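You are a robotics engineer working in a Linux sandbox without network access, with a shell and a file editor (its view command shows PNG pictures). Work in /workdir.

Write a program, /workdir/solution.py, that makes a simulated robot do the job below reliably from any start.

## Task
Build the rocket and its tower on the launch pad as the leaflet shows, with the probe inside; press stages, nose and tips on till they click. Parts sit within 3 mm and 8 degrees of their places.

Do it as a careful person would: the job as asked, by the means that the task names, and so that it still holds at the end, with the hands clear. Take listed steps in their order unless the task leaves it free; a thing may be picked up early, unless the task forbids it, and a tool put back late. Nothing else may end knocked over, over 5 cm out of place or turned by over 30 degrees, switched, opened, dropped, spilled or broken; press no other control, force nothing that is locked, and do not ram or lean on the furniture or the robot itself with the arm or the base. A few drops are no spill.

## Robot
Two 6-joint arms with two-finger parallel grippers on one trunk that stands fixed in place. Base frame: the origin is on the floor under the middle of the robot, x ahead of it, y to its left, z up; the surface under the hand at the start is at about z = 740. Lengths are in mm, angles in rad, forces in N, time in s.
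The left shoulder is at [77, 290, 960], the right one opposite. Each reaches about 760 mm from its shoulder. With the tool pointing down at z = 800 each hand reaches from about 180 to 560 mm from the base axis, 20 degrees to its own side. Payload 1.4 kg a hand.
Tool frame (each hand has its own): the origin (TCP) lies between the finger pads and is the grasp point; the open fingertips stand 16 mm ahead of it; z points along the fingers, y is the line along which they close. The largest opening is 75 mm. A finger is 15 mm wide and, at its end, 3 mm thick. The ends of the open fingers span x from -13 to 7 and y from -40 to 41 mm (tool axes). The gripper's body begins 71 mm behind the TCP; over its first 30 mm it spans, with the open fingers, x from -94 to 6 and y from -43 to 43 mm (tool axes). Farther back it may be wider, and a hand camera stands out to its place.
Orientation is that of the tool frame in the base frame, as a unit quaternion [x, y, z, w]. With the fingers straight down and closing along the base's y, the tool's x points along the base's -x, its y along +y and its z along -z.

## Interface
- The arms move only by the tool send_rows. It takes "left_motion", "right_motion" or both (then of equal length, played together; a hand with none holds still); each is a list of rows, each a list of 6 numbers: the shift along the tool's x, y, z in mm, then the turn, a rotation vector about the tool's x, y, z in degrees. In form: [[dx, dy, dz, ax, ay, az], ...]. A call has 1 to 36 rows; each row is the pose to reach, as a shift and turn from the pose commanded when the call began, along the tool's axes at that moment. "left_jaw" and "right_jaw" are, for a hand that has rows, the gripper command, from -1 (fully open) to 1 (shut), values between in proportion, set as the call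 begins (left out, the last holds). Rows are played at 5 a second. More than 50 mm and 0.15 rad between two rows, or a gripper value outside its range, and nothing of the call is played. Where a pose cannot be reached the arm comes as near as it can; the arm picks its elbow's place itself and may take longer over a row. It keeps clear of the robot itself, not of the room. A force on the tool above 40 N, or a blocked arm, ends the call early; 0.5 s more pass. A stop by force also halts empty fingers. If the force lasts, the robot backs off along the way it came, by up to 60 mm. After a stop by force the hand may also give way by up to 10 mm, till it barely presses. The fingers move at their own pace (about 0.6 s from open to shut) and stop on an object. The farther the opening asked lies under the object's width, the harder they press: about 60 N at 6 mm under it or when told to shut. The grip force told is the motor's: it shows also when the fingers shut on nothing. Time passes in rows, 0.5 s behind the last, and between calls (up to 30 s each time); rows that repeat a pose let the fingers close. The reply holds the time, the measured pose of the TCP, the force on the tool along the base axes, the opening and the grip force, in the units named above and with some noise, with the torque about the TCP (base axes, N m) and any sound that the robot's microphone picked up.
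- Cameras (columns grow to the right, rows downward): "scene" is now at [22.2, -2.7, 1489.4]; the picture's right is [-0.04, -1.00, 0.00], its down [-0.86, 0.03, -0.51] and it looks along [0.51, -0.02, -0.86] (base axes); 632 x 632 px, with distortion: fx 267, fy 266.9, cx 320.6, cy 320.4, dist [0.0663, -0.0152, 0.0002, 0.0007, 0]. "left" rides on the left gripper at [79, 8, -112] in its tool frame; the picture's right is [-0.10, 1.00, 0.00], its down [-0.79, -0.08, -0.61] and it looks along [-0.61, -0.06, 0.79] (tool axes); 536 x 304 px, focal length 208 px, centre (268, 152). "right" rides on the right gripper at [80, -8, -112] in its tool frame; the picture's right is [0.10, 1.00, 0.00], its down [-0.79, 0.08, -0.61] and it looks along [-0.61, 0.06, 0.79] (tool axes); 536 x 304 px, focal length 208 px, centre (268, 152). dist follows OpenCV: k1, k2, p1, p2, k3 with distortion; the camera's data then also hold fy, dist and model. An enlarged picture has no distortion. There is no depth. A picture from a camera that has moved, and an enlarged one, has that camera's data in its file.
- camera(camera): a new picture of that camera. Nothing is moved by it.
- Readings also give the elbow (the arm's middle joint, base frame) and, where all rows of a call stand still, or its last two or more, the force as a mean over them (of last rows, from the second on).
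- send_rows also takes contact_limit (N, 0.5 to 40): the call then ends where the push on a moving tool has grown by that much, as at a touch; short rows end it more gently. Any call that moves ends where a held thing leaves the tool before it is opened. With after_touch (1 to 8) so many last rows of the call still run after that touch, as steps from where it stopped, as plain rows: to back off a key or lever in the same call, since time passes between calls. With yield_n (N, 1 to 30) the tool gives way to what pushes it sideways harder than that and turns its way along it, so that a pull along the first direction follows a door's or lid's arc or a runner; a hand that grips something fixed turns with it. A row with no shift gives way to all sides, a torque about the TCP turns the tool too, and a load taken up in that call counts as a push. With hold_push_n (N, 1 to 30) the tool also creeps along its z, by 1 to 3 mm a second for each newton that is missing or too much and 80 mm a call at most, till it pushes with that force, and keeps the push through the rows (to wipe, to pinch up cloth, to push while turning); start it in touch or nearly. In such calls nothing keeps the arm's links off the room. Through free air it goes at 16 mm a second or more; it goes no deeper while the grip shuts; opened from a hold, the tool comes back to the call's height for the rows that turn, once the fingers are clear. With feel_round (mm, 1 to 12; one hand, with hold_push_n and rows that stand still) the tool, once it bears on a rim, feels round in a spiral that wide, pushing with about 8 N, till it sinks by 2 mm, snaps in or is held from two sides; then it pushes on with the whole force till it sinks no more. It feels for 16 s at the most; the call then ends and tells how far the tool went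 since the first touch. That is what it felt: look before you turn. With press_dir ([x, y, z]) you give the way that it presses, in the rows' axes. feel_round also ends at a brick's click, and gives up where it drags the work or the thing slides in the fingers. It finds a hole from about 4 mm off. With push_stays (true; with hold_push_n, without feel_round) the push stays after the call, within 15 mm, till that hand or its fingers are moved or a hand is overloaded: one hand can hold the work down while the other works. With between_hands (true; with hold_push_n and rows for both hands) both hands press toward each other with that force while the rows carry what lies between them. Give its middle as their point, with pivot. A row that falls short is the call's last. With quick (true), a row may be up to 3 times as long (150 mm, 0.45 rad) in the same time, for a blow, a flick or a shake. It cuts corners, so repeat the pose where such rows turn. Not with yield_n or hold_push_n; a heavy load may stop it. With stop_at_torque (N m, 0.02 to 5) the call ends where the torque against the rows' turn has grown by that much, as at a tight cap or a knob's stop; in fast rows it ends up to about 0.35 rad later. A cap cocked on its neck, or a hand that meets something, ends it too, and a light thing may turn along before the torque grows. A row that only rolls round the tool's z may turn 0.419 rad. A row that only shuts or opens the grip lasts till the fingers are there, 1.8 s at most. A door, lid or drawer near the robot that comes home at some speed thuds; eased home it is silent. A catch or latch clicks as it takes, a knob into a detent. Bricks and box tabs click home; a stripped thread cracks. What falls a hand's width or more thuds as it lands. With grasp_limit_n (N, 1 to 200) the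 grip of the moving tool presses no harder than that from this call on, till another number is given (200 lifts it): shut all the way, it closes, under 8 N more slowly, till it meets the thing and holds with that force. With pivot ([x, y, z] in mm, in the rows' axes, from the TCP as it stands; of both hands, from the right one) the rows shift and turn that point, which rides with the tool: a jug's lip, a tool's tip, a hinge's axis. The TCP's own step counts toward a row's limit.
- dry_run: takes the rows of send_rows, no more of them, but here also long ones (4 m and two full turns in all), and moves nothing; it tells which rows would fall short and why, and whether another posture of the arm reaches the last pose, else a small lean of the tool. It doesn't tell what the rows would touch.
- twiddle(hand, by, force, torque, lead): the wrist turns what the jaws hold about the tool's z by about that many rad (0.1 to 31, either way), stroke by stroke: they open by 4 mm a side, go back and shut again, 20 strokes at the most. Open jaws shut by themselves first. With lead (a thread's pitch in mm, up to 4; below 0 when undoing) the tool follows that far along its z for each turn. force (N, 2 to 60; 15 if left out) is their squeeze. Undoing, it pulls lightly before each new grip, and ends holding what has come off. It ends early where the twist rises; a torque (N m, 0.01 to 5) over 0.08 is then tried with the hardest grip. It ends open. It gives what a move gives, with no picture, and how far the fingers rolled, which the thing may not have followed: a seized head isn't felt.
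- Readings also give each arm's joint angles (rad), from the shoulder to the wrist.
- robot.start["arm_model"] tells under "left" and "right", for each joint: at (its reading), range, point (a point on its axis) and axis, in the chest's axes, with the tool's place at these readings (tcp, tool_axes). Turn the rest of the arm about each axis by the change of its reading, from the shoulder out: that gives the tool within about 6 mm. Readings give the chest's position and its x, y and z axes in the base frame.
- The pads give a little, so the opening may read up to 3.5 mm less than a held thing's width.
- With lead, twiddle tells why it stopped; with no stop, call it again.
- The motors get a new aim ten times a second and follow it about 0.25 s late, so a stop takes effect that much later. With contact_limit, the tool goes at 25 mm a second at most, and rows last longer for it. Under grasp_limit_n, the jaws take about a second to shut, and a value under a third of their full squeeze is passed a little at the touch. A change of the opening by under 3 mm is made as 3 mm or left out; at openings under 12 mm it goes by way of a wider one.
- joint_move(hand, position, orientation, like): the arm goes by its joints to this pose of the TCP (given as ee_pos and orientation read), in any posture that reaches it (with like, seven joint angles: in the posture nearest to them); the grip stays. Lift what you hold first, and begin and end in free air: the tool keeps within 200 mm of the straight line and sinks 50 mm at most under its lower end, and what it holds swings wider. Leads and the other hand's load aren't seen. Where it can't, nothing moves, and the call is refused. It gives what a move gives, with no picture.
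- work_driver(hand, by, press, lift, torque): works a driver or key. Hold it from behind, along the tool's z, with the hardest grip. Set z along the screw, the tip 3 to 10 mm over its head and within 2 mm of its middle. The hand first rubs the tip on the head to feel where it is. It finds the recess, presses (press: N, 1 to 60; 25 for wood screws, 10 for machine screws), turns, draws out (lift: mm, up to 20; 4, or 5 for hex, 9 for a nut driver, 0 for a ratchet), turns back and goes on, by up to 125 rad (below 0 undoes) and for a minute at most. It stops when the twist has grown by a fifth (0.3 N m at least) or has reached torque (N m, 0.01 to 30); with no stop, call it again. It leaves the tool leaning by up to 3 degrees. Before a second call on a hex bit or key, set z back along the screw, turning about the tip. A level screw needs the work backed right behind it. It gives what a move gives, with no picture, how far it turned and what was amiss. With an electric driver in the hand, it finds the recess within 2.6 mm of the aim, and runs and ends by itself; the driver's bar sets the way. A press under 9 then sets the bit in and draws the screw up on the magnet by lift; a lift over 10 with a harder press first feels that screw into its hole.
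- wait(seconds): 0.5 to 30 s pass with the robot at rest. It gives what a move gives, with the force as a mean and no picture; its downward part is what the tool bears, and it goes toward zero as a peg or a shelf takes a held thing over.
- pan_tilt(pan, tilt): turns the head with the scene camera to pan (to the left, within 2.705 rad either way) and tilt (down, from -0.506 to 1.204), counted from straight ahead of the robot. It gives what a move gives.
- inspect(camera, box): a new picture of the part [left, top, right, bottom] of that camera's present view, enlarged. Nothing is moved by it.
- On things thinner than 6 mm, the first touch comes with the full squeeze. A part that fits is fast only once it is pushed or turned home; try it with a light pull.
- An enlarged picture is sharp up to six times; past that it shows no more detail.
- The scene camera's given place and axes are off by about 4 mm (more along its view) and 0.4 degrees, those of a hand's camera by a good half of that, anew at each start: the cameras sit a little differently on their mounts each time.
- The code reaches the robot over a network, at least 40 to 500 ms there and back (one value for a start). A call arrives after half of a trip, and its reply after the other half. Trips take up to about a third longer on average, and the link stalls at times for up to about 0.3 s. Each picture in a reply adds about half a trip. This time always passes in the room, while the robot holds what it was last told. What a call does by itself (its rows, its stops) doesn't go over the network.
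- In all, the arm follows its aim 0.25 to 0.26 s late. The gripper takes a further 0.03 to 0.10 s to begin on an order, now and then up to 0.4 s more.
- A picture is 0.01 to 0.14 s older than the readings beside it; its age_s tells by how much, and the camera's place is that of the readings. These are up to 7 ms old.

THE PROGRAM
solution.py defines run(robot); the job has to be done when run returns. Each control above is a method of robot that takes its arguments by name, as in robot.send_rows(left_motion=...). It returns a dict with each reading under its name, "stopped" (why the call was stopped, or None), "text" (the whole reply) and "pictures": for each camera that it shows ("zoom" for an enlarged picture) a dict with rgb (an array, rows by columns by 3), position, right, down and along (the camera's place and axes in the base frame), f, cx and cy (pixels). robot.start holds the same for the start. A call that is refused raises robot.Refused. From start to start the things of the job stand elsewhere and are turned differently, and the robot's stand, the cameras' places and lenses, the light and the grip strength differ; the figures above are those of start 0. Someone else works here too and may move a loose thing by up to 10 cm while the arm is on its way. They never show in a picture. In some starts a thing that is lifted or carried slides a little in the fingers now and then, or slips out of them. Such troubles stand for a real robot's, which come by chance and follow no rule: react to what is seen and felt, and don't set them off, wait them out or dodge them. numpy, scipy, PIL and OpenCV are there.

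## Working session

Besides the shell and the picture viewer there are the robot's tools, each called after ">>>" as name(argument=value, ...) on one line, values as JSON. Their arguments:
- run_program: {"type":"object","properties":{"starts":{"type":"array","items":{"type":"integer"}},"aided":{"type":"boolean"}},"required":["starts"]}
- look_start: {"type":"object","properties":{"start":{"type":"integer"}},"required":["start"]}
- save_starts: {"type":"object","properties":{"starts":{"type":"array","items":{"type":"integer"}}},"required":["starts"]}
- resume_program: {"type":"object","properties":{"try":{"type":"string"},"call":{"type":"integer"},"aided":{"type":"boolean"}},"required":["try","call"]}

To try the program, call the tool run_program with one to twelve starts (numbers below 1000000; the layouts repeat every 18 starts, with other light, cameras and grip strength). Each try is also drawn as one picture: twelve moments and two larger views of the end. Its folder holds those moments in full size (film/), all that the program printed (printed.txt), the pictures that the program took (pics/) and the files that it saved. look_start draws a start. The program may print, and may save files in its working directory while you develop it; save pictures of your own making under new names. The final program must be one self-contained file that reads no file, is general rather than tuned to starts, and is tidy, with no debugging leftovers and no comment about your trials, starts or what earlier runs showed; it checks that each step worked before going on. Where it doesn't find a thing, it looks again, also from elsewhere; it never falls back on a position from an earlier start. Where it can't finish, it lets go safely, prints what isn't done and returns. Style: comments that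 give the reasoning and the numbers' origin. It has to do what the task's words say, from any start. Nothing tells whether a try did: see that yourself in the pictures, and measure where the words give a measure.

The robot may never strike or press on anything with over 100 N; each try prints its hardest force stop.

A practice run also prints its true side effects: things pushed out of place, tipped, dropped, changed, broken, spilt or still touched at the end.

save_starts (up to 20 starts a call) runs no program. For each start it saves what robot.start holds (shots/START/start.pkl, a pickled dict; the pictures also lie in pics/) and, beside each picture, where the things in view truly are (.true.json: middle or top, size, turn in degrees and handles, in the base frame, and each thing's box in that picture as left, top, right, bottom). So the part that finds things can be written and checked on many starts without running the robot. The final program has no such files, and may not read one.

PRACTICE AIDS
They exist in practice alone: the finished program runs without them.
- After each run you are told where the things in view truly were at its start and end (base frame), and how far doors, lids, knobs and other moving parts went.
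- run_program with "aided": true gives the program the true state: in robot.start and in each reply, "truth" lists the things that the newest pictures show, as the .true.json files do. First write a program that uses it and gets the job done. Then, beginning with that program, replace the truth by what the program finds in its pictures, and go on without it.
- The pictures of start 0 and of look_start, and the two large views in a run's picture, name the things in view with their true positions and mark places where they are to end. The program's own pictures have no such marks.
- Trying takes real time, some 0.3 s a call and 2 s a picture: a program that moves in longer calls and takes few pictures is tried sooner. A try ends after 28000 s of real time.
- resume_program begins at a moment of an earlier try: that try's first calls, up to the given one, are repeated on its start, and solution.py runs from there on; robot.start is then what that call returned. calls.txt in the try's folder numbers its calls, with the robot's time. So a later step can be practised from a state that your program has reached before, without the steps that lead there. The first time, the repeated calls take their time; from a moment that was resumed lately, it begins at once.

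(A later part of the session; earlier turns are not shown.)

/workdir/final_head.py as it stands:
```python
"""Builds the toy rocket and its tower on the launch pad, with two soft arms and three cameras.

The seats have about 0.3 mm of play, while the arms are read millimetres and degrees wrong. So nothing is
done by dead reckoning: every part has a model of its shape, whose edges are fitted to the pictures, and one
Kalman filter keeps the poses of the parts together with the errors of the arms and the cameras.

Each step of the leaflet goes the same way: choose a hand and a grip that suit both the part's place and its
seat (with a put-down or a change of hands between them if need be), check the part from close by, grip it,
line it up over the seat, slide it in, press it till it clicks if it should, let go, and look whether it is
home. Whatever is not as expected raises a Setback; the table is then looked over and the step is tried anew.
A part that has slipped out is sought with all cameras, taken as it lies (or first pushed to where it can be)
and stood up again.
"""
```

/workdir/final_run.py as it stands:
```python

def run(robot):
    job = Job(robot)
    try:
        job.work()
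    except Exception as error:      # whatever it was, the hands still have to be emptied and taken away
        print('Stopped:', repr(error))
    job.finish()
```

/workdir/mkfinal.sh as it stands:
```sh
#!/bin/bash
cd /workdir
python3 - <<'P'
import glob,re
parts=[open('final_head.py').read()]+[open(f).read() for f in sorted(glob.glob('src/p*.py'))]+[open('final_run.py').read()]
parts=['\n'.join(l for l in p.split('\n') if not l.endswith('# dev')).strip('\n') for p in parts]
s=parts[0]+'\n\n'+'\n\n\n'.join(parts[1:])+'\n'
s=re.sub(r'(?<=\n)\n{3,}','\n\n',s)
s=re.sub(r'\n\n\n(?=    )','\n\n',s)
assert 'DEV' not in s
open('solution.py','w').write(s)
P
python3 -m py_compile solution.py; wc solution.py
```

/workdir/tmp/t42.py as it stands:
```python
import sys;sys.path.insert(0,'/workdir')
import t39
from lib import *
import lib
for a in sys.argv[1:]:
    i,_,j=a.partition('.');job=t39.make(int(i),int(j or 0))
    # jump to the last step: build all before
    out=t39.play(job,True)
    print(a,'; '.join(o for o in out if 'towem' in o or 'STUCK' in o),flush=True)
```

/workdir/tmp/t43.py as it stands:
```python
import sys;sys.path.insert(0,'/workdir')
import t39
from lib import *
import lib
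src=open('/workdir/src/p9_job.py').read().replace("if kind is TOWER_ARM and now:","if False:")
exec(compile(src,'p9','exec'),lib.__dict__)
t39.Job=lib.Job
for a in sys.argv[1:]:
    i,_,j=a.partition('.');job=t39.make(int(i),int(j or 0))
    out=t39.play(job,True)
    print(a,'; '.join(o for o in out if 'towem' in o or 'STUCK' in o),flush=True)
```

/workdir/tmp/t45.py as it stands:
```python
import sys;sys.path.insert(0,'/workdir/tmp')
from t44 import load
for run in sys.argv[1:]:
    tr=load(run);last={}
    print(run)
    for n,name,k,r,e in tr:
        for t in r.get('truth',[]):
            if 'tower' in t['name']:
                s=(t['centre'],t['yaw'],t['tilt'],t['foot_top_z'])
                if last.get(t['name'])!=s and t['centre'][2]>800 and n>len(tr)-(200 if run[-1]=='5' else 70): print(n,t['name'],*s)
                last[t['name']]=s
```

```bash
cd /workdir && cat src/p7_plan.py
```

```text
# ---------------------------------------------------------------------------
# Planning: which hand, which grip, and where to put a part down if one grip cannot do it all.
# Everything stands on the table, so a hand that is clear at a pose is clear straight above it too.
# ---------------------------------------------------------------------------

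FINGER_GAP = 5.0        # mm of air on each side of a part that the open fingers need at the least
STAND_BACK = 70.0       # mm from a hand-over at which a hand is clear of the other
MOVE_COST = 6.0         # an extra put-down counts as much as a tight and stretched grip
# Safety margins (mm) grow from the fingertips, whose place is known best, toward the arm.
HAND_MARGINS = np.r_[np.tile(0.8 + 0.04 * (16 - FINGER_BALLS[:, 2]), 2), np.full(len(HAND_BALLS), 5.0)]
BALL_GROUPS = [HAND_MARGINS < 1.4, (HAND_MARGINS >= 1.4) & (HAND_MARGINS < 5), HAND_MARGINS >= 5]


# Columns round the robot's crossbar, mast and arm mounts that it keeps its hands out of, mapped with dry_run.
OWN_FRAME = np.array([(0, 0, 0, 166, 480, 0, 860), (0, 0, 0, 0, 0, 61, 1600)]
                     + [(65, y, 0, 0, 0, 65, 1005) for y in (-300, 300)], float)
FRAME_BALLS = np.r_[HAND_BALLS, [(0, y, z, 10) for y in (-20, 20) for z in (8, -40)]]


def frame_air(arm, q):
    """Air between the robot's frame and the hand as the robot reckons it, less the 10 mm that an aim runs ahead."""
    tools = arm.base @ forward(q)
    centres = FRAME_BALLS[:, :3] @ tools[:, :3, :3].transpose(0, 2, 1) + tools[:, None, :3, 3]
    return (distances(centres, OWN_FRAME) - FRAME_BALLS[:, 3]).min(1) - 10


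def clearances(centres, radii, room):
    """Air (n, m) round balls (n, m, 3): over the table and from the columns near them."""
    air = centres[..., 2] - TABLE_Z
    if len(centres):
        low, high = centres.min((0, 1)), centres.max((0, 1))
        reach = room[:, 3:6].sum(1)[:, None] + radii.max() + 30
        near = room[((room[:, :2] > low[:2] - reach) & (room[:, :2] < high[:2] + reach)).all(1)
                    & (room[:, 6] > (centres[..., 2] - radii).min() - 30)]
        for k in range(0, len(centres), 64):
            air[k:k + 64] = np.minimum(air[k:k + 64], distances(centres[k:k + 64], near))
    return air - radii


def arm_balls(arm, q):
    """Centres (n, m, 3) and radii of the balls that fill an arm and its hand at n joints."""
    tools = arm.shoulder.world() @ forward(q + arm.errors[0])
    centres, radii = zip(hand_balls(tools, arm.opening), link_balls(arm.base, q))
    return np.concatenate(centres, 1), np.concatenate(radii)


def arm_columns(arm, q):
    """Columns that hold an arm at the joints q: the other one may pass beside it or over it."""
    (centres,), radii = arm_balls(arm, q[None])
    return np.c_[centres[:, :2], np.zeros((len(radii), 3)), radii, centres[:, 2] + radii]


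def posture_cost(q):
    """Rises toward the joints' ends, where a correction or a push has no room."""
    room = np.minimum(q - Q_MIN, Q_MAX - q) - [0.05, 0.05, 0.03, 0.05, 0.06, 0.08]
    cost = (np.exp(-np.maximum(room, 0) / [0.1, 0.1, 0.22, 0.12, 0.15, 0.1]) * [2, 2, 4, 3, 3, 2]).sum(-1)
    # The elbow's last 20 degrees add only 8 mm of reach, and there the readings are least true.
    cost += 12 * np.exp(-np.maximum(room[..., 2], 0) / 0.11) + 0.4 * q[..., 4] ** 2
    return np.where((room > 0).all(-1), cost, np.inf)


def strain(q, points):
    """The robot ends a call when a joint lags by about 10 degrees. This passes 1 where a push of
    28 N (a usual click) straight down at `points`, in the arm's frame, would bring one that far."""
    frames = joint_frames(q)
    axes = np.stack([frames[:, k, :3, axis] for k, axis in enumerate(AXES)], 1)
    torques = np.cross(axes, points - frames[:, :6, :3, 3])[..., 2] * 28 / 1000
    return ((torques / STIFFNESS / (10 * DEG)) ** 4).sum(1)


def lean_of(tools):
    """How far the fingers point forward of straight down, away from the hand's camera."""
    return np.arctan2(-tools[..., 2, 0], -tools[..., 2, 2])


def hand_cost(tools, openings, room):
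    centres, radii = hand_balls(tools, openings)
    air = clearances(centres, radii + HAND_MARGINS, room)
    least = np.array([air[:, group].min(1) for group in BALL_GROUPS])
    return np.where((least > 0).all(0), (2.5 * np.exp(-np.maximum(least, 0) / [[2], [3], [8]])).sum(0), np.inf)


class Router:
    """Weighs the ways of handling one part. `grips` are tool poses in its frame; if a hand holds it,
    that hold is the last of them. `troubles` are the (arm, tool pose) at which something has gone wrong."""

    def __init__(self, arms, kind, troubles=(), held=None):
        self.arms, self.kind, self.troubles = arms, kind, troubles
        self.grips, self.widths, self.sound = kind.grips, kind.widths, kind.sound
        if held is not None:
            # A hold that is there already is not given up for a millimetre less air at its release.
            self.grips = np.r_[self.grips, [inverse(held.T)]]
            self.widths, self.sound = np.r_[self.widths, held.parent.opening - 2], np.r_[self.sound, held.parent.sound]

    def costs(self, T, room, rise, pressed):
        """For the part at T: the cost (arm, grip) of holding it there and up to `rise` mm higher,
        and which of its like turns gives that cost."""
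        tools = T @ self.kind.alike[:, None] @ self.grips
        lean = lean_of(tools)
        level = np.abs(tools[..., 2, 1])
        # The hand's camera sees a part and what is under it best at a lean of about 25 degrees.
        base = ((lean - 25 * DEG) / (35 * DEG)) ** 2 + 8 * level + 3 * ~self.sound
        possible = (level < 0.7) & (lean > -55 * DEG) & (lean < 101 * DEG)
        openings = np.broadcast_to(self.widths, base.shape)[possible] + 2 * FINGER_GAP
        tools = tools[possible]
        # The crossbar hides a part that lies close under it from a camera behind the fingers.
        sight = tools[:, None, :3] @ np.array([(60, 0, -84, 1), (40, 0, -56, 1)])[..., None]
        base[possible] += 3 * np.exp(-distances(sight[..., 0], OWN_FRAME[:1]).min(1) / 6)
        costs = np.full((len(self.arms),) + base.shape, np.inf)
        for cost, arm in zip(costs, self.arms):
            q = arm.joints_for(tools)
            with np.errstate(invalid='ignore'):
                c = base[possible] + np.maximum(posture_cost(q),
                                                0.7 * posture_cost(arm.joints_for(shift(0, 0, rise) @ tools)))
                if pressed:
                    c += np.fmin(strain(q, apply(inverse(arm.base), T[:3, 3])), 8)
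            for trouble in (T for other, T in self.troubles if other is arm):
                c += 4 * np.exp(-(((tools - trouble)[:, :3] / [0.35, 0.35, 0.35, 30]) ** 2).sum((1, 2)))
            ok = np.isfinite(c)
            if ok.any():
                c[ok] += hand_cost(tools[ok], openings[ok], room)
                ok = np.isfinite(c)
            if ok.any():
                air = np.minimum(clearances(*link_balls(arm.base, q[ok]), room).min(1) - 12, frame_air(arm, q[ok]))
                c[ok] += np.where(air > 0, 2 * np.exp(-np.maximum(air, 0) / 8), np.inf)
            cost[possible] = c
        return costs.min(1), costs.argmin(1)

    def station(self, T, room, rise=None, shorts=(0.0,), pressed=False):
        rise = rise or 0.5 * self.kind.height + 25
        found = [self.costs(shift(0, 0, short) @ T, room, rise - short, pressed) for short in shorts]
        costs = np.array([cost + short / 8 for (cost, _), short in zip(found, shorts)])
        best = costs.argmin(0)
        turn = np.choose(best, [turn for _, turn in found])
        return Station(T, T, costs.min(0), costs.min(0), turn, np.array(shorts)[best], False)

    def seat(self, T, room):
        station = self.station(T, room, self.kind.depth + 10, (0, 6, 12, 18) if self.kind is FIN else (0,),
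                               self.kind.clicks)
        # Leaning back, the camera sees a round part end-on and misses its tilt; near level, it loses a small one.
        lean = lean_of(self.grips)
        blind = self.kind.round & (lean < -20 * DEG) | (self.kind is TIP) & (lean > 62 * DEG)
        cost = np.where(self.sound, station.cost + 1.5 * MOVE_COST * blind, np.inf)
        return station._replace(cost=cost, again=cost, seat=True)

    def hand(self, arm):
        cost = np.full((len(self.arms), len(self.grips)), np.inf)
        cost[self.arms.index(arm), -1] = 0
        return Station(None, None, cost, None, None, None, False)

    def between(self, spots, room, rests):
        """Stations at the freest of the spots before each arm and between the arms. `rests` are the ways to let
        the part go, each at all turns, as (its pose, the pose that it then takes, an extra cost)."""
        air = np.minimum(distances(spots, room), 110)
        air[air < self.kind.shape.radius * 0.5 + 25] = -np.inf
        stations = []
        for y in 3 * (0, 280, -280):
            merit = air - 0.2 * np.linalg.norm(spots[:, :2] - (400, y), axis=1)
            if np.isfinite(merit.max()):
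                spot = spots[merit.argmax()]
                air[np.linalg.norm(spots - spot, axis=1) < 100] = -np.inf
                for left, rest, extra in rests:
                    after = None if rest is left else self.station(on_table(*spot[:2]), room)
                    for place in (on_table(*spot[:2], yaw) for yaw in self.kind.yaws(left)):
                        here = self.station(place @ left, room)
                        stations.append(here._replace(cost=here.cost + extra, rest=place @ rest,
                                                      again=(after or here).cost))
        return [station for station in stations if np.isfinite(station.cost.min())]


# A pose T at which a part may be taken or left, and the one at which it then comes to `rest`. For each arm
# and grip it has a cost, one for taking the part `again`, the like turn of the part that it needs, and how
# far `short` of the pose the part is let go where the fingers cannot follow (a fin).
Station = collections.namedtuple('Station', 'T rest cost again turn short seat')


def best_move(start, end):
    cost = start.cost + end.cost
    return cost.min(), np.unravel_index(cost.argmin(), cost.shape)


def best_detour(start, end, stations):
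    """The cost of the cheapest way by one or two of the stations, and the first of them."""
    if not stations:
        return np.inf, None
    costs, again = (np.array([cost.ravel() for cost in part]) for part in zip(*((s.cost, s.again) for s in stations)))
    onward = (again + end.cost.ravel()).min(1)
    onward = np.minimum(onward, [((costs + c).min(1) + onward).min() + MOVE_COST for c in again])
    total = (costs + start.cost.ravel()).min(1) + MOVE_COST + onward
    return total.min(), stations[total.argmin()]


def second_grips(kind, G, opening):
    """The cost of each grip for a second hand, while the first has the grip G and room to open by 15 mm.
    Those count that come from above, and so can stand the part on the table."""
    fit = kind.sound & (kind.grips[:, 2, 2] < -0.49)
    (first,), first_radii = hand_balls(G[None], opening + 15)
    air = np.inf
    for back in (0, 25):
        centres, radii = hand_balls(kind.grips[fit] @ shift(0, 0, -back), kind.widths[fit] + 20)
        air = np.minimum(air, (np.linalg.norm(centres[:, :, None] - first, axis=-1)
                               - radii[:, None] - first_radii).min((1, 2)))
    costs = np.full(len(fit), np.inf)
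    costs[fit] = np.where(air > 5, 20 * np.exp(-air / 6), np.inf)
    return costs


def meeting(giver, taker, G, room, rng):
    """The pose for the part in one hand at which the other best takes it with the grip G; None if there is none.
    Before and after, each hand stands back along its fingers, and has a free way up from there."""
    places = np.c_[rng.uniform((330, -120, TABLE_Z + 130), (480, 120, TABLE_Z + 280), (20000, 3))]
    poses = np.array([pose(R, place) for R, place in zip(Rotation.random(len(places), rng).as_matrix(), places)])
    joints = np.array([[arm.joints_for(poses @ grip @ shift(0, 0, -back)) for back in (0, STAND_BACK)]
                       for arm, grip in ((giver, inverse(giver.held.T)), (taker, G))])
    with np.errstate(invalid='ignore'):
        costs = posture_cost(joints).max(1).sum(0)
    for k in np.argsort(costs)[:np.isfinite(costs).sum()]:
        (give, gone), (take, ready) = joints[:, :, k]
        if all(frame_air(arm, q[None]) > 10 and clearances(*arm_balls(arm, q[None]), room).min() > 30
               and clearances(*arm_balls(arm, q[None]), arm_columns(other, other_q)).min() > 15
               for arm, q, other, other_q in ((taker, ready, giver, give), (giver, gone, taker, take))):
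            return poses[k]


def best_shove(arms, body, room, spots, rng):
    """The arm, its tool's pose behind a body and the shift that push the body along its ground; None if there is
    no way to. A good one ends on free ground near the robot, and does not set a round part rolling."""
    T, router, pushes = body.world(), Router(arms, POINTER), []
    skin = apply(T, body.kind.shape.skin)
    middle, walls = skin.mean(0) * [1, 1, 0], room[room[:, 6] > skin[:, 2].min() + 2]
    for heading, length in itertools.product(np.arange(0, 360, 15) * DEG, (30, 50, 75)):
        way = rot(2, heading)[:3, 0]
        air = distances(skin + np.linspace(0, length, 11)[:, None, None] * way, walls)
        jammed, end = (air == 0).sum(1), (middle + length * way)[:2]
        if jammed.max() <= jammed[0] + 3 and np.linalg.norm(spots[:, :2] - end, axis=1).min() < 25:
            rolling = (body.kind.round or body.kind is TAIL) * abs(np.cross(way, T[:3, 2])[2])
            pushes.append((length / 40 - min(air[-1].min(), 25) / 3 + np.linalg.norm(end - (400, 0)) / 50
                           + 3 * rolling + 2 * rng.random(), length, way))
    least, best = np.inf, None
    for cost, length, way in sorted(pushes, key=lambda push: push[0]):
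        rear = ((skin - middle) @ way)[np.abs(np.cross(skin - middle, way)[:, 2]) < 10].min()
        for ground, gap in itertools.product((TABLE_Z, TABLE_Z + PAD_TOP), (14, 22)):
            if cost < least and ground < skin[:, 2].max() - 3:
                start, stroke = shift(*middle + (rear - gap) * way) @ shift(0, 0, ground), (length + gap - 7) * way
                hands = [router.costs(start, np.vstack([room, body.kind.room(T)]), 50, False)[0]]
                hands += [router.costs(shift(*share * stroke) @ start, room, 0, False)[0] for share in (0.3, 0.65, 1)]
                total = cost + np.mean(hands, axis=0)
                if total.min() < least:
                    i, g = np.unravel_index(total.argmin(), total.shape)
                    # For a flat part the fingertips go down from 3.5 mm over the ground to 1.
                    down = 2.5 * (skin[:, 2].max() < ground + 10)
                    least, best = total.min(), (arms[i], shift(0, 0, -down) @ start @ POINTER.grips[g], stroke)
    return best


def climb(q):
    """Joints on a way up from q in steps of 20 mm: straight up, and toward the shoulder where the arm is too short."""
    T = forward(q)
    inward, back, way = -unit(T[:2, 3]), 0, [q]
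    elbow = np.clip(q[2], Q_MIN[2], -60 * DEG)      # a straighter one gains 6 mm, and follows badly
    for up in range(20, 260, 20):
        while not (higher := backward(shift(*inward * back, up) @ T))[2] > elbow + up / 1000 and back < 300:
            back += 5
        if np.isfinite(higher).all():
            way.append(np.clip(higher, Q_MIN, Q_MAX))
    return np.array(way)


def travel_path(arm, goal, room, load):
    """A way from where the arm is up, across and down to the joints `goal`, and the pace (mm a row)
    that the air along it allows. `load` are balls in the tool frame."""
    widened = room + [0, 0, 0, 0, 0, 80, 0]     # a thing may have been moved since it was last seen

    def survey(q):
        """The air at each of some joints, and a cost for it. A fast tool strays by centimetres."""
        tools = arm.shoulder.world() @ forward(q + arm.errors[0])
        carried = load[:, :3] @ tools[:, :3, :3].transpose(0, 2, 1) + tools[:, None, :3, 3], load[:, 3]
        centres, radii = zip(arm_balls(arm, q), carried)
        centres, radii = np.concatenate(centres, 1), np.concatenate(radii)
        air = np.minimum(clearances(centres, radii, room).min(1), frame_air(arm, q) + 10)
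        unsafe = clearances(centres[:, ::4], radii[::4], widened).min(1) < 10
        return air, np.maximum(35 - air, 0) ** 2 / 15 + 200 * (air < 3) + 4 * unsafe

    def across(a, b):
        return np.linspace(a, b, int(np.abs(b - a) @ [500, 500, 400, 250, 180, 130] / 25) + 3)[1:-1]

    def effort(a, b):
        return np.abs(b - a) @ [30, 30, 30, 12, 9, 6]

    def climbing(way):
        """Going straight up or down is safe however little air there is."""
        places = forward(way)[:, :2, 3]
        return np.cumsum(2 + np.clip(np.linalg.norm(places - places[0], axis=1) / 10, 0.05, 1) * survey(way)[1])

    ups, downs = climb(arm.q), climb(goal)
    leave, arrive = climbing(ups), climbing(downs)
    best = np.inf, None
    for bound, i, j in sorted((leave[i] + arrive[j] + effort(a, b), i, j)
                              for i, a in enumerate(ups) for j, b in enumerate(downs) if i % 2 == j % 2 == 0):
        if bound < best[0]:
            middle = np.vstack([ups[i], across(ups[i], downs[j]), downs[j]])
            total = bound + survey(middle)[1].sum()
            if total < best[0]:
                best = total, np.vstack([ups[1:i], middle, downs[:j][::-1]])
    DEV.log('    travel', len(best[1]), survey(best[1])[0].round()[::2].astype(int))  # dev
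    return best[1], np.clip(0.8 * survey(best[1])[0], 8, 45)
```

```bash
cd /workdir && cat src/p2_kinematics.py; cat runs/062_start143/printed.txt; grep -l "143\|best_shove" t4*.py t3*.py
```

```text
# ---------------------------------------------------------------------------
# The arm: robot.start["arm_model"] in closed form. The joints q are the heading, three pitch
# joints, the wrist's roll and its twist; poses are in the frame of the first joint.
# ---------------------------------------------------------------------------

Q_MIN = np.array([-2.0, -1.5, -1.25, -3.1, -1.53, -2.05])   # the elbow stays 5 degrees from straight
Q_MAX = np.array([2.0, 2.05, 1.48, -0.075, 1.53, 2.05])
AXES = (2, 1, 1, 1, 0, 2)
LINKS = np.array([(20, 0, 0), (0, 0, 264), (245, 0, 60), (0, 0, -74), (0, 0, 0), (-44, 0, -166.3)], float)
FULL_OPENING = 75.0
TOOL_DOWN = np.diag([-1.0, 1.0, -1.0, 1.0])
PINCH = np.array([0.5, 0.0, 9.0])       # the middle of the fingers' last 15 mm, in the tool frame


def joint_frames(q):
    """For joints (..., 6): the frames (..., 7, 4, 4) of the six joints and of the tool."""
    q = np.asarray(q, float)
    frames = np.empty(q.shape[:-1] + (7, 4, 4))
    T = np.broadcast_to(np.eye(4), q.shape[:-1] + (4, 4)).copy()
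    for k, axis in enumerate(AXES):
        i, j = (axis + 1) % 3, (axis + 2) % 3
        c, s = np.cos(q[..., k, None]), np.sin(q[..., k, None])
        T[..., i], T[..., j] = c * T[..., i] + s * T[..., j], c * T[..., j] - s * T[..., i]
        frames[..., k, :, :] = T
        T[..., :3, 3] += T[..., :3, :3] @ LINKS[k]
    frames[..., 6, :, :] = T @ TOOL_DOWN
    return frames


def forward(q):
    return joint_frames(q)[..., 6, :, :]


def backward(T):
    """Joints for tool poses (..., 4, 4), elbow up; NaN where the arm is too short."""
    R = T[..., :3, :3] * np.diag(TOOL_DOWN)[:3]
    wrist = T[..., :3, 3] - R @ LINKS[5]
    heading = np.arctan2(wrist[..., 1], wrist[..., 0])
    c, s = np.cos(heading)[..., None], np.sin(heading)[..., None]
    ahead, aside = c * R[..., 0, :] + s * R[..., 1, :], c * R[..., 1, :] - s * R[..., 0, :]
    pitch = np.arctan2(ahead[..., 2], R[..., 2, 2])
    x = np.hypot(wrist[..., 0], wrist[..., 1]) - LINKS[0, 0] - LINKS[3, 2] * np.sin(pitch)
    z = wrist[..., 2] - LINKS[3, 2] * np.cos(pitch)
    upper, fore = np.linalg.norm(LINKS[1:3], axis=1)
    with np.errstate(invalid='ignore'):
        bend = np.arccos((x * x + z * z - upper ** 2 - fore ** 2) / (2 * upper * fore))
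    shoulder = np.arctan2(x, z) - np.arctan2(fore * np.sin(bend), upper + fore * np.cos(bend))
    elbow = bend - np.arctan2(LINKS[2, 0], LINKS[2, 2])
    return np.stack([heading, shoulder, elbow, pitch - shoulder - elbow,
                     -np.arcsin(np.clip(aside[..., 2], -1, 1)), np.arctan2(aside[..., 0], aside[..., 1])], -1)


def screws(q):
    """The twist (6 x 6, one column a joint) that each joint gives the tool."""
    frames = joint_frames(q)
    axes = frames[range(6), :3, AXES]
    return np.vstack([axes.T, np.cross(frames[:6, :3, 3], axes).T])


def gravity_torques(q):
    """About what each joint carries (N m), with half a kilogram to a kilogram and a half a link."""
    frames = joint_frames(q)
    places = frames[:, :3, 3]
    centres = np.vstack([(places[:4] + places[1:5]) / 2, places[4], apply(frames[6], (-40, 0, -100))])
    weights = 9.81 * np.array([0, 1.5, 1.0, 0.5, 0.4, 0.75])
    loads = np.c_[-centres[:, 1], centres[:, 0], np.zeros((6, 3)), -np.ones(6)] * weights[:, None]
    return (screws(q).T * np.cumsum(loads[::-1], 0)[::-1]).sum(1) / 1000


def finger_back(z):
    """A finger is a wedge: straight at x = 7 on the camera's side, slanting on the other."""
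    return np.interp(z, (-51, -39, 16), (-94, -60, -6))


def finger_thickness(z):
    return np.interp(z, (-60, 16), (27, 3))


def finger_balls():
    """Balls (x, y from the inner face, z, radius) that fill a finger."""
    balls = []
    for z, n in ((14.5, 3), (9, 4), (3, 4), (-4, 4), (-12, 4), (-21, 4), (-31, 4), (-43, 4), (-57, 5)):
        r = finger_thickness(z) / 2
        balls += [(x, r, z, r) for x in np.linspace(7.5 - 0.8 * r, finger_back(z) + 0.8 * r, n)]
    return np.array(balls)


FINGER_BALLS = finger_balls()
# The gripper's plate and motors, and the camera on its stalk (tool frame).
HAND_BALLS = np.array([(x, y, -80, 17) for x in (-4, -28, -52, -76) for y in (-30, 0, 30)]
                      + [(-46, 0, z, 34) for z in (-108, -138, -166)] + [(-70, 0, -98, 22)]
                      + [(x, 0, -115, 10) for x in (8, 26, 44, 62)] + [(83, 0, -120, 15)]
                      + [(x, y, z, 3) for x, z in ((99, -121), (88, -107)) for y in (-16, 0, 16)], float)
# Balls along the links: (joint frame, x, y, z, radius).
LINK_BALLS = np.array([(3, 0, 0, 0, 48), (3, 0, 0, -45, 42), (3, 45, 0, -74, 38), (3, 80, 0, -74, 38)]
                      + [(2, x, 0, 60, 42) for x in (0, 50, 100, 150, 200)]
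                      + [(1, 0, 0, z, 46) for z in (0, 60, 120, 180, 264)], float)


def hand_balls(tool, opening):
    """Centres (n, m, 3) and radii (m) of the balls that fill the hand at n tool poses."""
    local = np.zeros((len(tool), 2, len(FINGER_BALLS), 3)) + FINGER_BALLS[:, :3]
    local[..., 1] = (local[..., 1] + np.reshape(opening, (-1, 1, 1)) / 2) * [[1], [-1]]
    local = np.concatenate([local.reshape(len(tool), -1, 3), np.tile(HAND_BALLS[:, :3], (len(tool), 1, 1))], 1)
    return (local @ tool[:, :3, :3].transpose(0, 2, 1) + tool[:, None, :3, 3],
            np.r_[FINGER_BALLS[:, 3], FINGER_BALLS[:, 3], HAND_BALLS[:, 3]])


def link_balls(shoulder, q):
    frames = (shoulder @ joint_frames(q))[:, LINK_BALLS[:, 0].astype(int)]
    return np.einsum('nmij,mj->nmi', frames[..., :3, :3], LINK_BALLS[:, 1:4]) + frames[..., :3, 3], LINK_BALLS[:, 4]


FINGER_SHAPES = [Shape([Block([(x, side * y, z) for z in (16, -50) for x in (7.3, finger_back(max(z, -39)))
                               for y in (0, finger_thickness(z))], RUBBER),
                        box((-94, 8), (0, side * 28), (-66, -44), UNKNOWN)]) for side in (1, -1)]
CROSSBAR_SHAPE = Shape([box((-155, 155), (-470, 470), (TABLE_Z, 865), UNKNOWN)])    # the robot's own, in the base frame
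PALM_SHAPE = Shape([box((-94, 13), (-75, 75), (-90, -58), UNKNOWN)])


Setback: the nose is not between the fingers
Setback: the nose is not where it was
Setback: the nose is not between the fingers
Setback: the tip has slipped out
Setback: the tip is not in the hand
Setback: no way is found to fit the tip
Setback: no hand gets at the tip
Setback: no way is found to fit the tip
Setback: no hand gets at the tip
Setback: no way is found to fit the tip
Setback: no hand gets at the tip
Setback: no way is found to fit the tip
Not done: tip, lower tank, collar, upper tank, probe, nose, tower, tower arm
t42.py
t48.py
t49.py
```

```bash
cd /workdir && ls -t t4*.py tmp/*.py | head -20; cat t45.py; grep -n "POINTER" -B2 -A4 src/p4_parts.py; ls runs/062_start143 | head; tail -5 runs/062_start143/calls.txt | cut -c1-200
```

```text
tmp/e.py
t49.py
t48.py
t47.py
t46.py
t45.py
t44.py
t43.py
t42.py
tmp/hid.py
tmp/body_x.py
tmp/t99.py
tmp/racks.py
tmp/t98.py
tmp/t97.py
tmp/seq.py
tmp/ends.py
tmp/before.py
tmp/body_resume.py
tmp/t95.py
from t42 import *
def show(job):
    b=next(b for b in job.loose() if b.kind is NOSE);T=b.world();room=job.room(b);print(T[:3,3],T[:3,2],[(x.kind.name,x.world()[:2,3].round()) for x in job.loose()])
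    out=[]
    for s,S in enumerate(SPINS):
        k=Kind.__new__(Kind);k.__dict__.update(NOSE.__dict__);k.alike=S[None]
        c,_=Router(job.arms,k).costs(T,room,53,False)
        for i,g in zip(*np.nonzero(np.isfinite(c))):
            t=T@S@NOSE.grips[g];out.append((c[i,g],i,lean(t),t[2,1],np.degrees(job.arms[i].joints_for(t)).round()))
    for o in sorted(out,key=lambda o:o[0])[:16]: print('%.1f arm %d lean %d level %.2f'%o[:4],o[4])
    r=job.choose(17);t=r.body.world()@r.grip;print('chosen',r.cost,r.body.kind.name,lean(t),t[2,1],r.target.seat)
show(upto(0,17))
job=DEV.restore('runs/045_start108/ck/678.pkl',None);show(job)
225-               [(G, width) for G, width in grips(38, [(-5, 98)]) if G[0, 2] > 0.94 and -0.3 < G[2, 2] < 0.01])
226-# Shut fingers that point at a spot on the ground, at every lean and turn: for pushing a part along.
227:POINTER = Kind('spot', [box((-1, 1), (-1, 1), (-3, -2), BLACK)], [column(0, -2)], grips(0, [(0, 0)], range(0, 360, 45)))
228-
229-# The leaflet, step by step: the part, the step that gave its seat (None: the pad), and its place there.
230-# Of like parts the far ones come first, so that the hand need not reach over the near ones.
231-STEPS = ([(TAIL, None, shift(0, 0, PAD_TOP))]
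calls.txt
film
film.png
pics
printed.txt
solution.py
594 1195.5 s send_rows
595 1199.2 s wait
596 1199.4 s camera
597 1200.0 s inspect
598 1208.4 s send_rows
```

View /workdir/runs/062_start143/film.png

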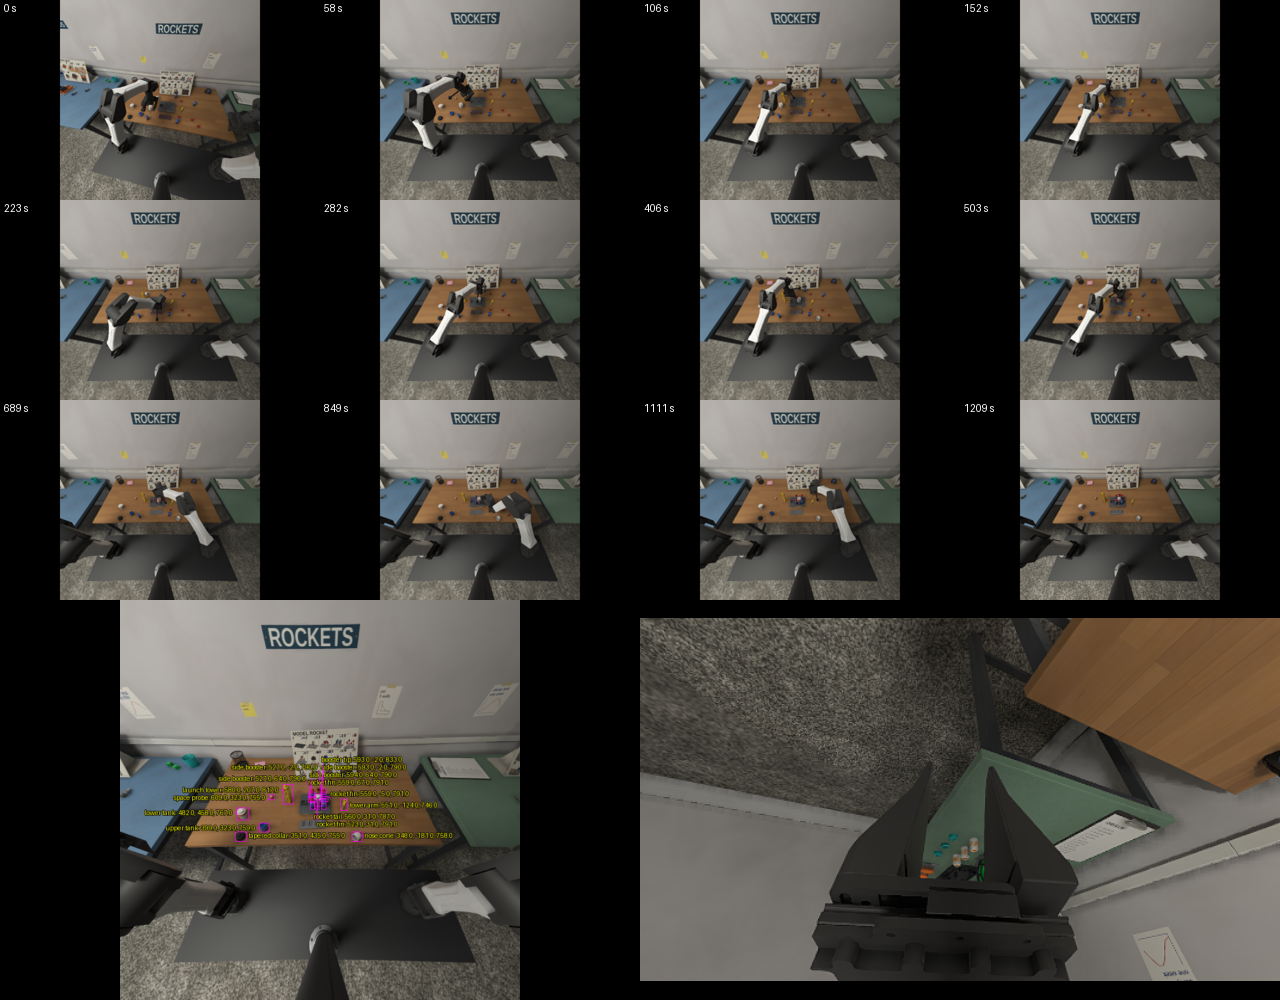

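```bash
cd /workdir && cat t42.py; cat t43.py | head -40; sed -n 95,148p src/p4_parts.py
```

```text
"""Scene of a layout, built up to a step, with one part lying somewhere."""
from t39 import *
def upto(i,stop):
    job=make(i)
    while (step:=job.open_steps()[0])<stop:
        r=job.choose(step);b=r.body
        if r.target.seat:
            b.put(job.host(step),inverse(job.host(step).world())@r.target.T,np.zeros(6)+1e-3);b.clicked=True;job.accept(step)
        else: b.put(None,r.target.T@r.turn,np.zeros(6)+1e-3)
    return job
if __name__=='__main__':
    j=json.load(open('runs/062_start143/pics/611_zoom.json'))
    R=np.array([j['right'],j['down'],j['along']]);p=np.array(j['position'])
    for u,z in(((289,177),751),((385,212),752.3),((137,213),752.3)):
        d=R.T@np.r_[(np.array(u)-[j['cx'],j['cy']])/j['f'],1];print(p+d*(z-p[2])/d[2])
    job=upto(17,12)
    print(job.pad.world()[:3,3],job.spots.min(0),job.spots.max(0));print(job.clutter)
    tip=[b for b in job.loose() if b.kind is TIP][0];print(tip.world()[:3,3])
    for x,y,yaw in((675,22,-20),(675,22,20),(665,22,-20),(690,22,-20)):
        tip.put(None,on_table(x,y,yaw*DEG)@TIP.rests[1],np.zeros(6)+1e-3);tip.fallen=True
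        t=time.time();r=job.route(tip,12);w=best_shove(job.arms,tip,job.room(tip),job.spots,job.rng)
        print(x,y,yaw,r.cost,w and (w[0].name,apply(w[1],PINCH),w[1][:3,2],w[2]),time.time()-t)
from t42 import *
job=upto(17,12)
tip=[b for b in job.loose() if b.kind is TIP][0]
tip.put(None,on_table(675,24,-20*DEG)@TIP.rests[1],np.zeros(6)+1e-3);tip.fallen=True
room=job.room(tip);router=Router(job.arms,POINTER)
print('pad',job.pad.world()[:3,3])
for z in (0,6,12):
  print('z',z,'  y:',*['%4d'%y for y in range(120,-81,-20)])
  for x in range(760,630,-15):
    row=[]
    for y in range(120,-81,-20):
        c=router.costs(shift(x,y,740+z),room,0,False)[0]
        row.append('%4.0f'%c.min() if np.isfinite(c.min()) else '   .')
    print('x %d   '%x,*row)
# finer orientation search
R=Rotation.random(60000,1).as_matrix();R=R[(R[:,2,2]<-.2)&(np.abs(R[:,2,1])<.8)]
for x,y in((675,50),(675,0),(700,24),(650,24),(675,24)):
    tools=np.tile(np.eye(4),(len(R),1,1));tools[:,:3,:3]=R;tools[:,:3,3]=(x,y,753);tools=tools@shift(*-PINCH)
    for arm in job.arms:
        q=arm.joints_for(tools)
        with np.errstate(invalid='ignore'): c=posture_cost(q)
        ok=np.isfinite(c)
        ce,ra=hand_balls(tools[ok],0.);air=clearances(ce,ra+HAND_MARGINS,room).min(1)
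        la=clearances(*link_balls(arm.base,q[ok]),room).min(1)-12
        k=np.minimum(air,la).argmax()
        print(x,y,arm.name,ok.sum(),'best air',air[k].round(1),la[k].round(),'cost',c[ok][k].round(1),'z',tools[ok][k][:3,2],'y',tools[ok][k][:3,1],(np.minimum(air,la)>0).sum())
        corners = apply(rot(2, -heading) @ T, self.shape.corners)
        low, high = corners.min(0), corners.max(0)
        return np.array([[*apply(rot(2, heading), (low + high) / 2)[:2], heading, *(high - low)[:2] / 2, 0, high[2]]])


class Assembly:
    """Things that stand on one another, as one upright kind with one shape."""
    rests, alike, yaws = [np.eye(4)], [np.eye(4)], Kind.yaws

    def __init__(self, things):
        self.things, self.shape = things, self
        self.corners = np.vstack([apply(T, shape.corners) for shape, T in things])
        self.centre = (self.corners.min(0) + self.corners.max(0)) / 2
        self.radius = np.linalg.norm(self.corners - self.centre, axis=1).max() + 0.5

    def edges(self, eye):
        edges = [(shape.edges(apply(inverse(T), eye)), T) for shape, T in self.things]
        return (np.vstack([apply(T, points) for (points, _), T in edges]),
                np.vstack([along @ T[:3, :3].T for (_, along), T in edges]))

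    def hit(self, eye, rays):
        hits = [(shape.hit(apply(inverse(T), eye), rays @ T[:3, :3]), T) for shape, T in self.things]
        return first_hit([(t, normal @ T[:3, :3].T, colour) for (t, normal, colour), T in hits])


def tail_solids():
    """A nozzle, a core with the stud, and four sectors whose lips form the T-slots."""
    solids = [Turned([(0, 0, 0), (18.7, 0, BLACK), (13, 15, BLACK), (24, 15, WHITE), (24, 20, WHITE),
                      (12.7, 20, WHITE)] + stud(12.7, 59.5, 68, WHITE)[1:]),
              prism([apply(Q, (13.1, y, 0))[:2] for Q in QUARTERS for y in (-4.4, 4.4)], (20, 59.5), WHITE)]
    arc = np.linspace(np.arcsin(4.4 / 24), np.arccos(4.4 / 24), 12)
    for Q in QUARTERS:
        solids.append(prism([*(24 * np.c_[np.cos(arc), np.sin(arc)]), (13.1, 4.4), (4.4, 13.1)], (20, 59.5), WHITE, Q))
        solids += [prism([(20.4, 2.4 * s), (23.9, 2.4 * s), (23.6, 4.4 * s), (20.4, 4.4 * s)], (20, 58), WHITE, Q)
                   for s in (-1, 1)]
        solids.append(box((23.5, 23.8), (-2.4, 2.4), (20, 58), GREY, Q))    # the dark inside, seen between the lips
    return solids


PAD_TOP = 12.3
PINS = [apply(Q, (33.23, 33.23, 0))[:2] for Q in QUARTERS]
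SOCKET_Y = 90.0
RACK_TOP = 6.0
RACK_ROWS = (-54, -18, 18, 54)
RACK_SLOTS = [shift(-23, y, RACK_TOP) for y in RACK_ROWS]
ON_SIDE, ON_HEAD = [rot(1, 90 * DEG)], [rot(0, np.pi)]

PAD = Kind('pad',
           [box((-73.6, 73.6), (-73.6, 111.7), (1.5, PAD_TOP), SLATE),
            box((-73.6, 73.6), (-73.6, 111.7), (0, 1.5), UNKNOWN), square_post(5.85, PAD_TOP, 25.6, 1, SLATE)]
           + [Turned([(0, PAD_TOP, 0)] + stud(3.75, PAD_TOP, 30, SLATE), pin) for pin in PINS]
           + [box((12.25, 16.8), (-16.8, 16.8), (PAD_TOP, 25), SLATE, shift(0, SOCKET_Y, 0) @ Q) for Q in QUARTERS],
           [column(0, PAD_TOP, 0, 19, (74, 93)), column(0, 26, half=(6, 6)), column(0, 25, 0, SOCKET_Y, (17, 17))]
           + [column(4, 30, *pin) for pin in PINS])
```

```bash
cd /workdir && export OMP_NUM_THREADS=1; timeout 500 python3 t43.py 2>&1 | tail -45
```

```text
pad [563.53  33.32 740.01]
z 0   y:  120  100   80   60   40   20    0  -20  -40  -60  -80
x 760       .    .    .    .    .    .    .    .    .    .    .
x 745       .    .    .    .    .    .    .    .    .    .    .
x 730       .    .    .    .    .    .    .    .    .    .    .
x 715       .    .    .    .    .    .    .    .    .    .    6
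x 700       5    .    .    .    .    .    .    .    .    .    4
x 685       3    .    .    .    .    .    .    .    .    4    3
x 670       .    .    .    .    .    .    .    .    5    3    2
x 655       .    .    .    .    .    .    .    .    4    2    1
x 640       .    .    .    .    .    .    .    .    .    1    1
z 6   y:  120  100   80   60   40   20    0  -20  -40  -60  -80
x 760       .    .    .    .    .    .    .    .    .    .    .
x 745       .    .    .    .    .    .    .    .    .    .    .
x 730       .    .    .    .    .    .    .    .    .    .    .
x 715       .    .    .    .    .    .    .    .    .    .    5
x 700       4    .    .    6    .    .    .    .    .    5    3
x 685       3    .    .    .    .    .    .    .    .    3    2
x 670       .    .    .    .    .    .    .    .    4    2    1
x 655       .    .    .    .    .    .    .    4    2    1    1
x 640       .    .    .    .    .    .    .    .    .    1    1
z 12   y:  120  100   80   60   40   20    0  -20  -40  -60  -80
x 760       .    .    .    .    .    .    .    .    .    .    .
x 745       .    .    .    .    .    .    .    .    .    .    .
x 730       .    .    .    .    .    .    .    .    .    .    .
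x 715       .    .    .    .    .    .    .    .    .    .    5
x 700       4    .    .    6    .    .    .    .    .    3    2
x 685       3    .    .    .    .    .    .    4    3    2    1
x 670       .    .    .    .    .    .    .    2    2    1    1
x 655       .    .    .    .    .    .    .    2    1    1    1
x 640       .    3    .    .    .    .    .    5    2    1    1
675 50 left 1929 best air -3.2 -3.0 cost 3.6 z [ 0.43 -0.68 -0.59] y [ 0.78  0.61 -0.15] 0
675 50 right 875 best air -12.2 22.0 cost 7.0 z [ 0.63  0.55 -0.55] y [-0.4   0.83  0.38] 0
675 0 left 1452 best air -12.0 22.0 cost 3.0 z [ 0.67 -0.2  -0.71] y [-0.31  0.8  -0.51] 0
675 0 right 1412 best air 4.1 75.0 cost 3.9 z [ 0.52  0.5  -0.69] y [0.59 0.37 0.72] 14
700 24 left 1175 best air -3.4 17.0 cost 4.9 z [ 0.59 -0.24 -0.77] y [-0.8  -0.01 -0.6 ] 0
700 24 right 685 best air -8.0 37.0 cost 12.8 z [ 0.62  0.37 -0.69] y [ 0.74 -0.01  0.67] 0
650 24 left 2245 best air -11.9 -6.0 cost 4.4 z [ 0.41 -0.54 -0.74] y [-0.53  0.52 -0.67] 0
650 24 right 1692 best air -2.2 62.0 cost 1.1 z [ 0.44  0.63 -0.64] y [0.73 0.17 0.66] 0
675 24 left 1689 best air -8.0 30.0 cost 6.1 z [ 0.53 -0.53 -0.66] y [ 0.57  0.8  -0.19] 0
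675 24 right 1172 best air -4.3 55.0 cost 10.8 z [ 0.48  0.52 -0.71] y [0.81 0.04 0.58] 0
```

```bash
cd /workdir && ./mkfinal.sh && awk 'length>120' solution.py; grep -c DEV solution.py; diff bak/final_r.py solution.py; cp solution.py bak/final_s.py; rm -rf bak/src_s; cp -r src bak/src_s
```

```text
  2945  20197 157816 solution.py
0
747a748
> # Seen end-on, the chamfer inside its rim hardly shows, and its ring could be taken for the rim's: it is left out.
749,750c750,751
<             [Turned([(0, 34, 0), (13.5, 34, UNKNOWN), (17, 21, GREY), (17, 1.3, GREY), (18.4, 0, WHITE), (20, 0, WHITE),
<                      (20, 22, WHITE), (16.9, 34.1, WHITE), (12.8, 42.7, RED), (8.4, 50.2, RED),
---
>             [Turned([(0, 34, 0), (13.5, 34, UNKNOWN), (17, 21, GREY), (17, 1.3, GREY), (18.4, 0, UNKNOWN),
>                      (20, 0, WHITE), (20, 22, WHITE), (16.9, 34.1, WHITE), (12.8, 42.7, RED), (8.4, 50.2, RED),
2602c2603,2606
<         self.travel(arm, arm.joints_above(tool, self.over(tool, body) + 15),
---
>         # The fingers come straight down on either side of it. Rolled by 30 degrees, the hand has its lower finger
>         # 8 mm nearer to the part's flank than a level one: it keeps aside by most of that till it is down.
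>         wide = shift(*-11 * tool[2, 1] * unit(tool[:3, 1] * [1, 1, 0]))
>         self.travel(arm, arm.joints_above(wide @ tool, self.over(tool, body) + 15),
2615,2616c2619
<             # The fingers come straight down on either side of it.
<             miss, _ = arm.miss(body.world() @ G, PINCH)
---
>             miss, _ = arm.miss(wide @ body.world() @ G, PINCH)
2618c2621
<                 arm.line_to(shift(0, 0, -miss[5]) @ body.world() @ G)
---
>                 arm.line_to(shift(0, 0, -miss[5]) @ wide @ body.world() @ G)
2622c2625
<         arm.line_to(shift(0, 0, 1.5) @ tool)
---
>         arm.line_to(shift(0, 0, 1.5) @ wide @ tool)
```

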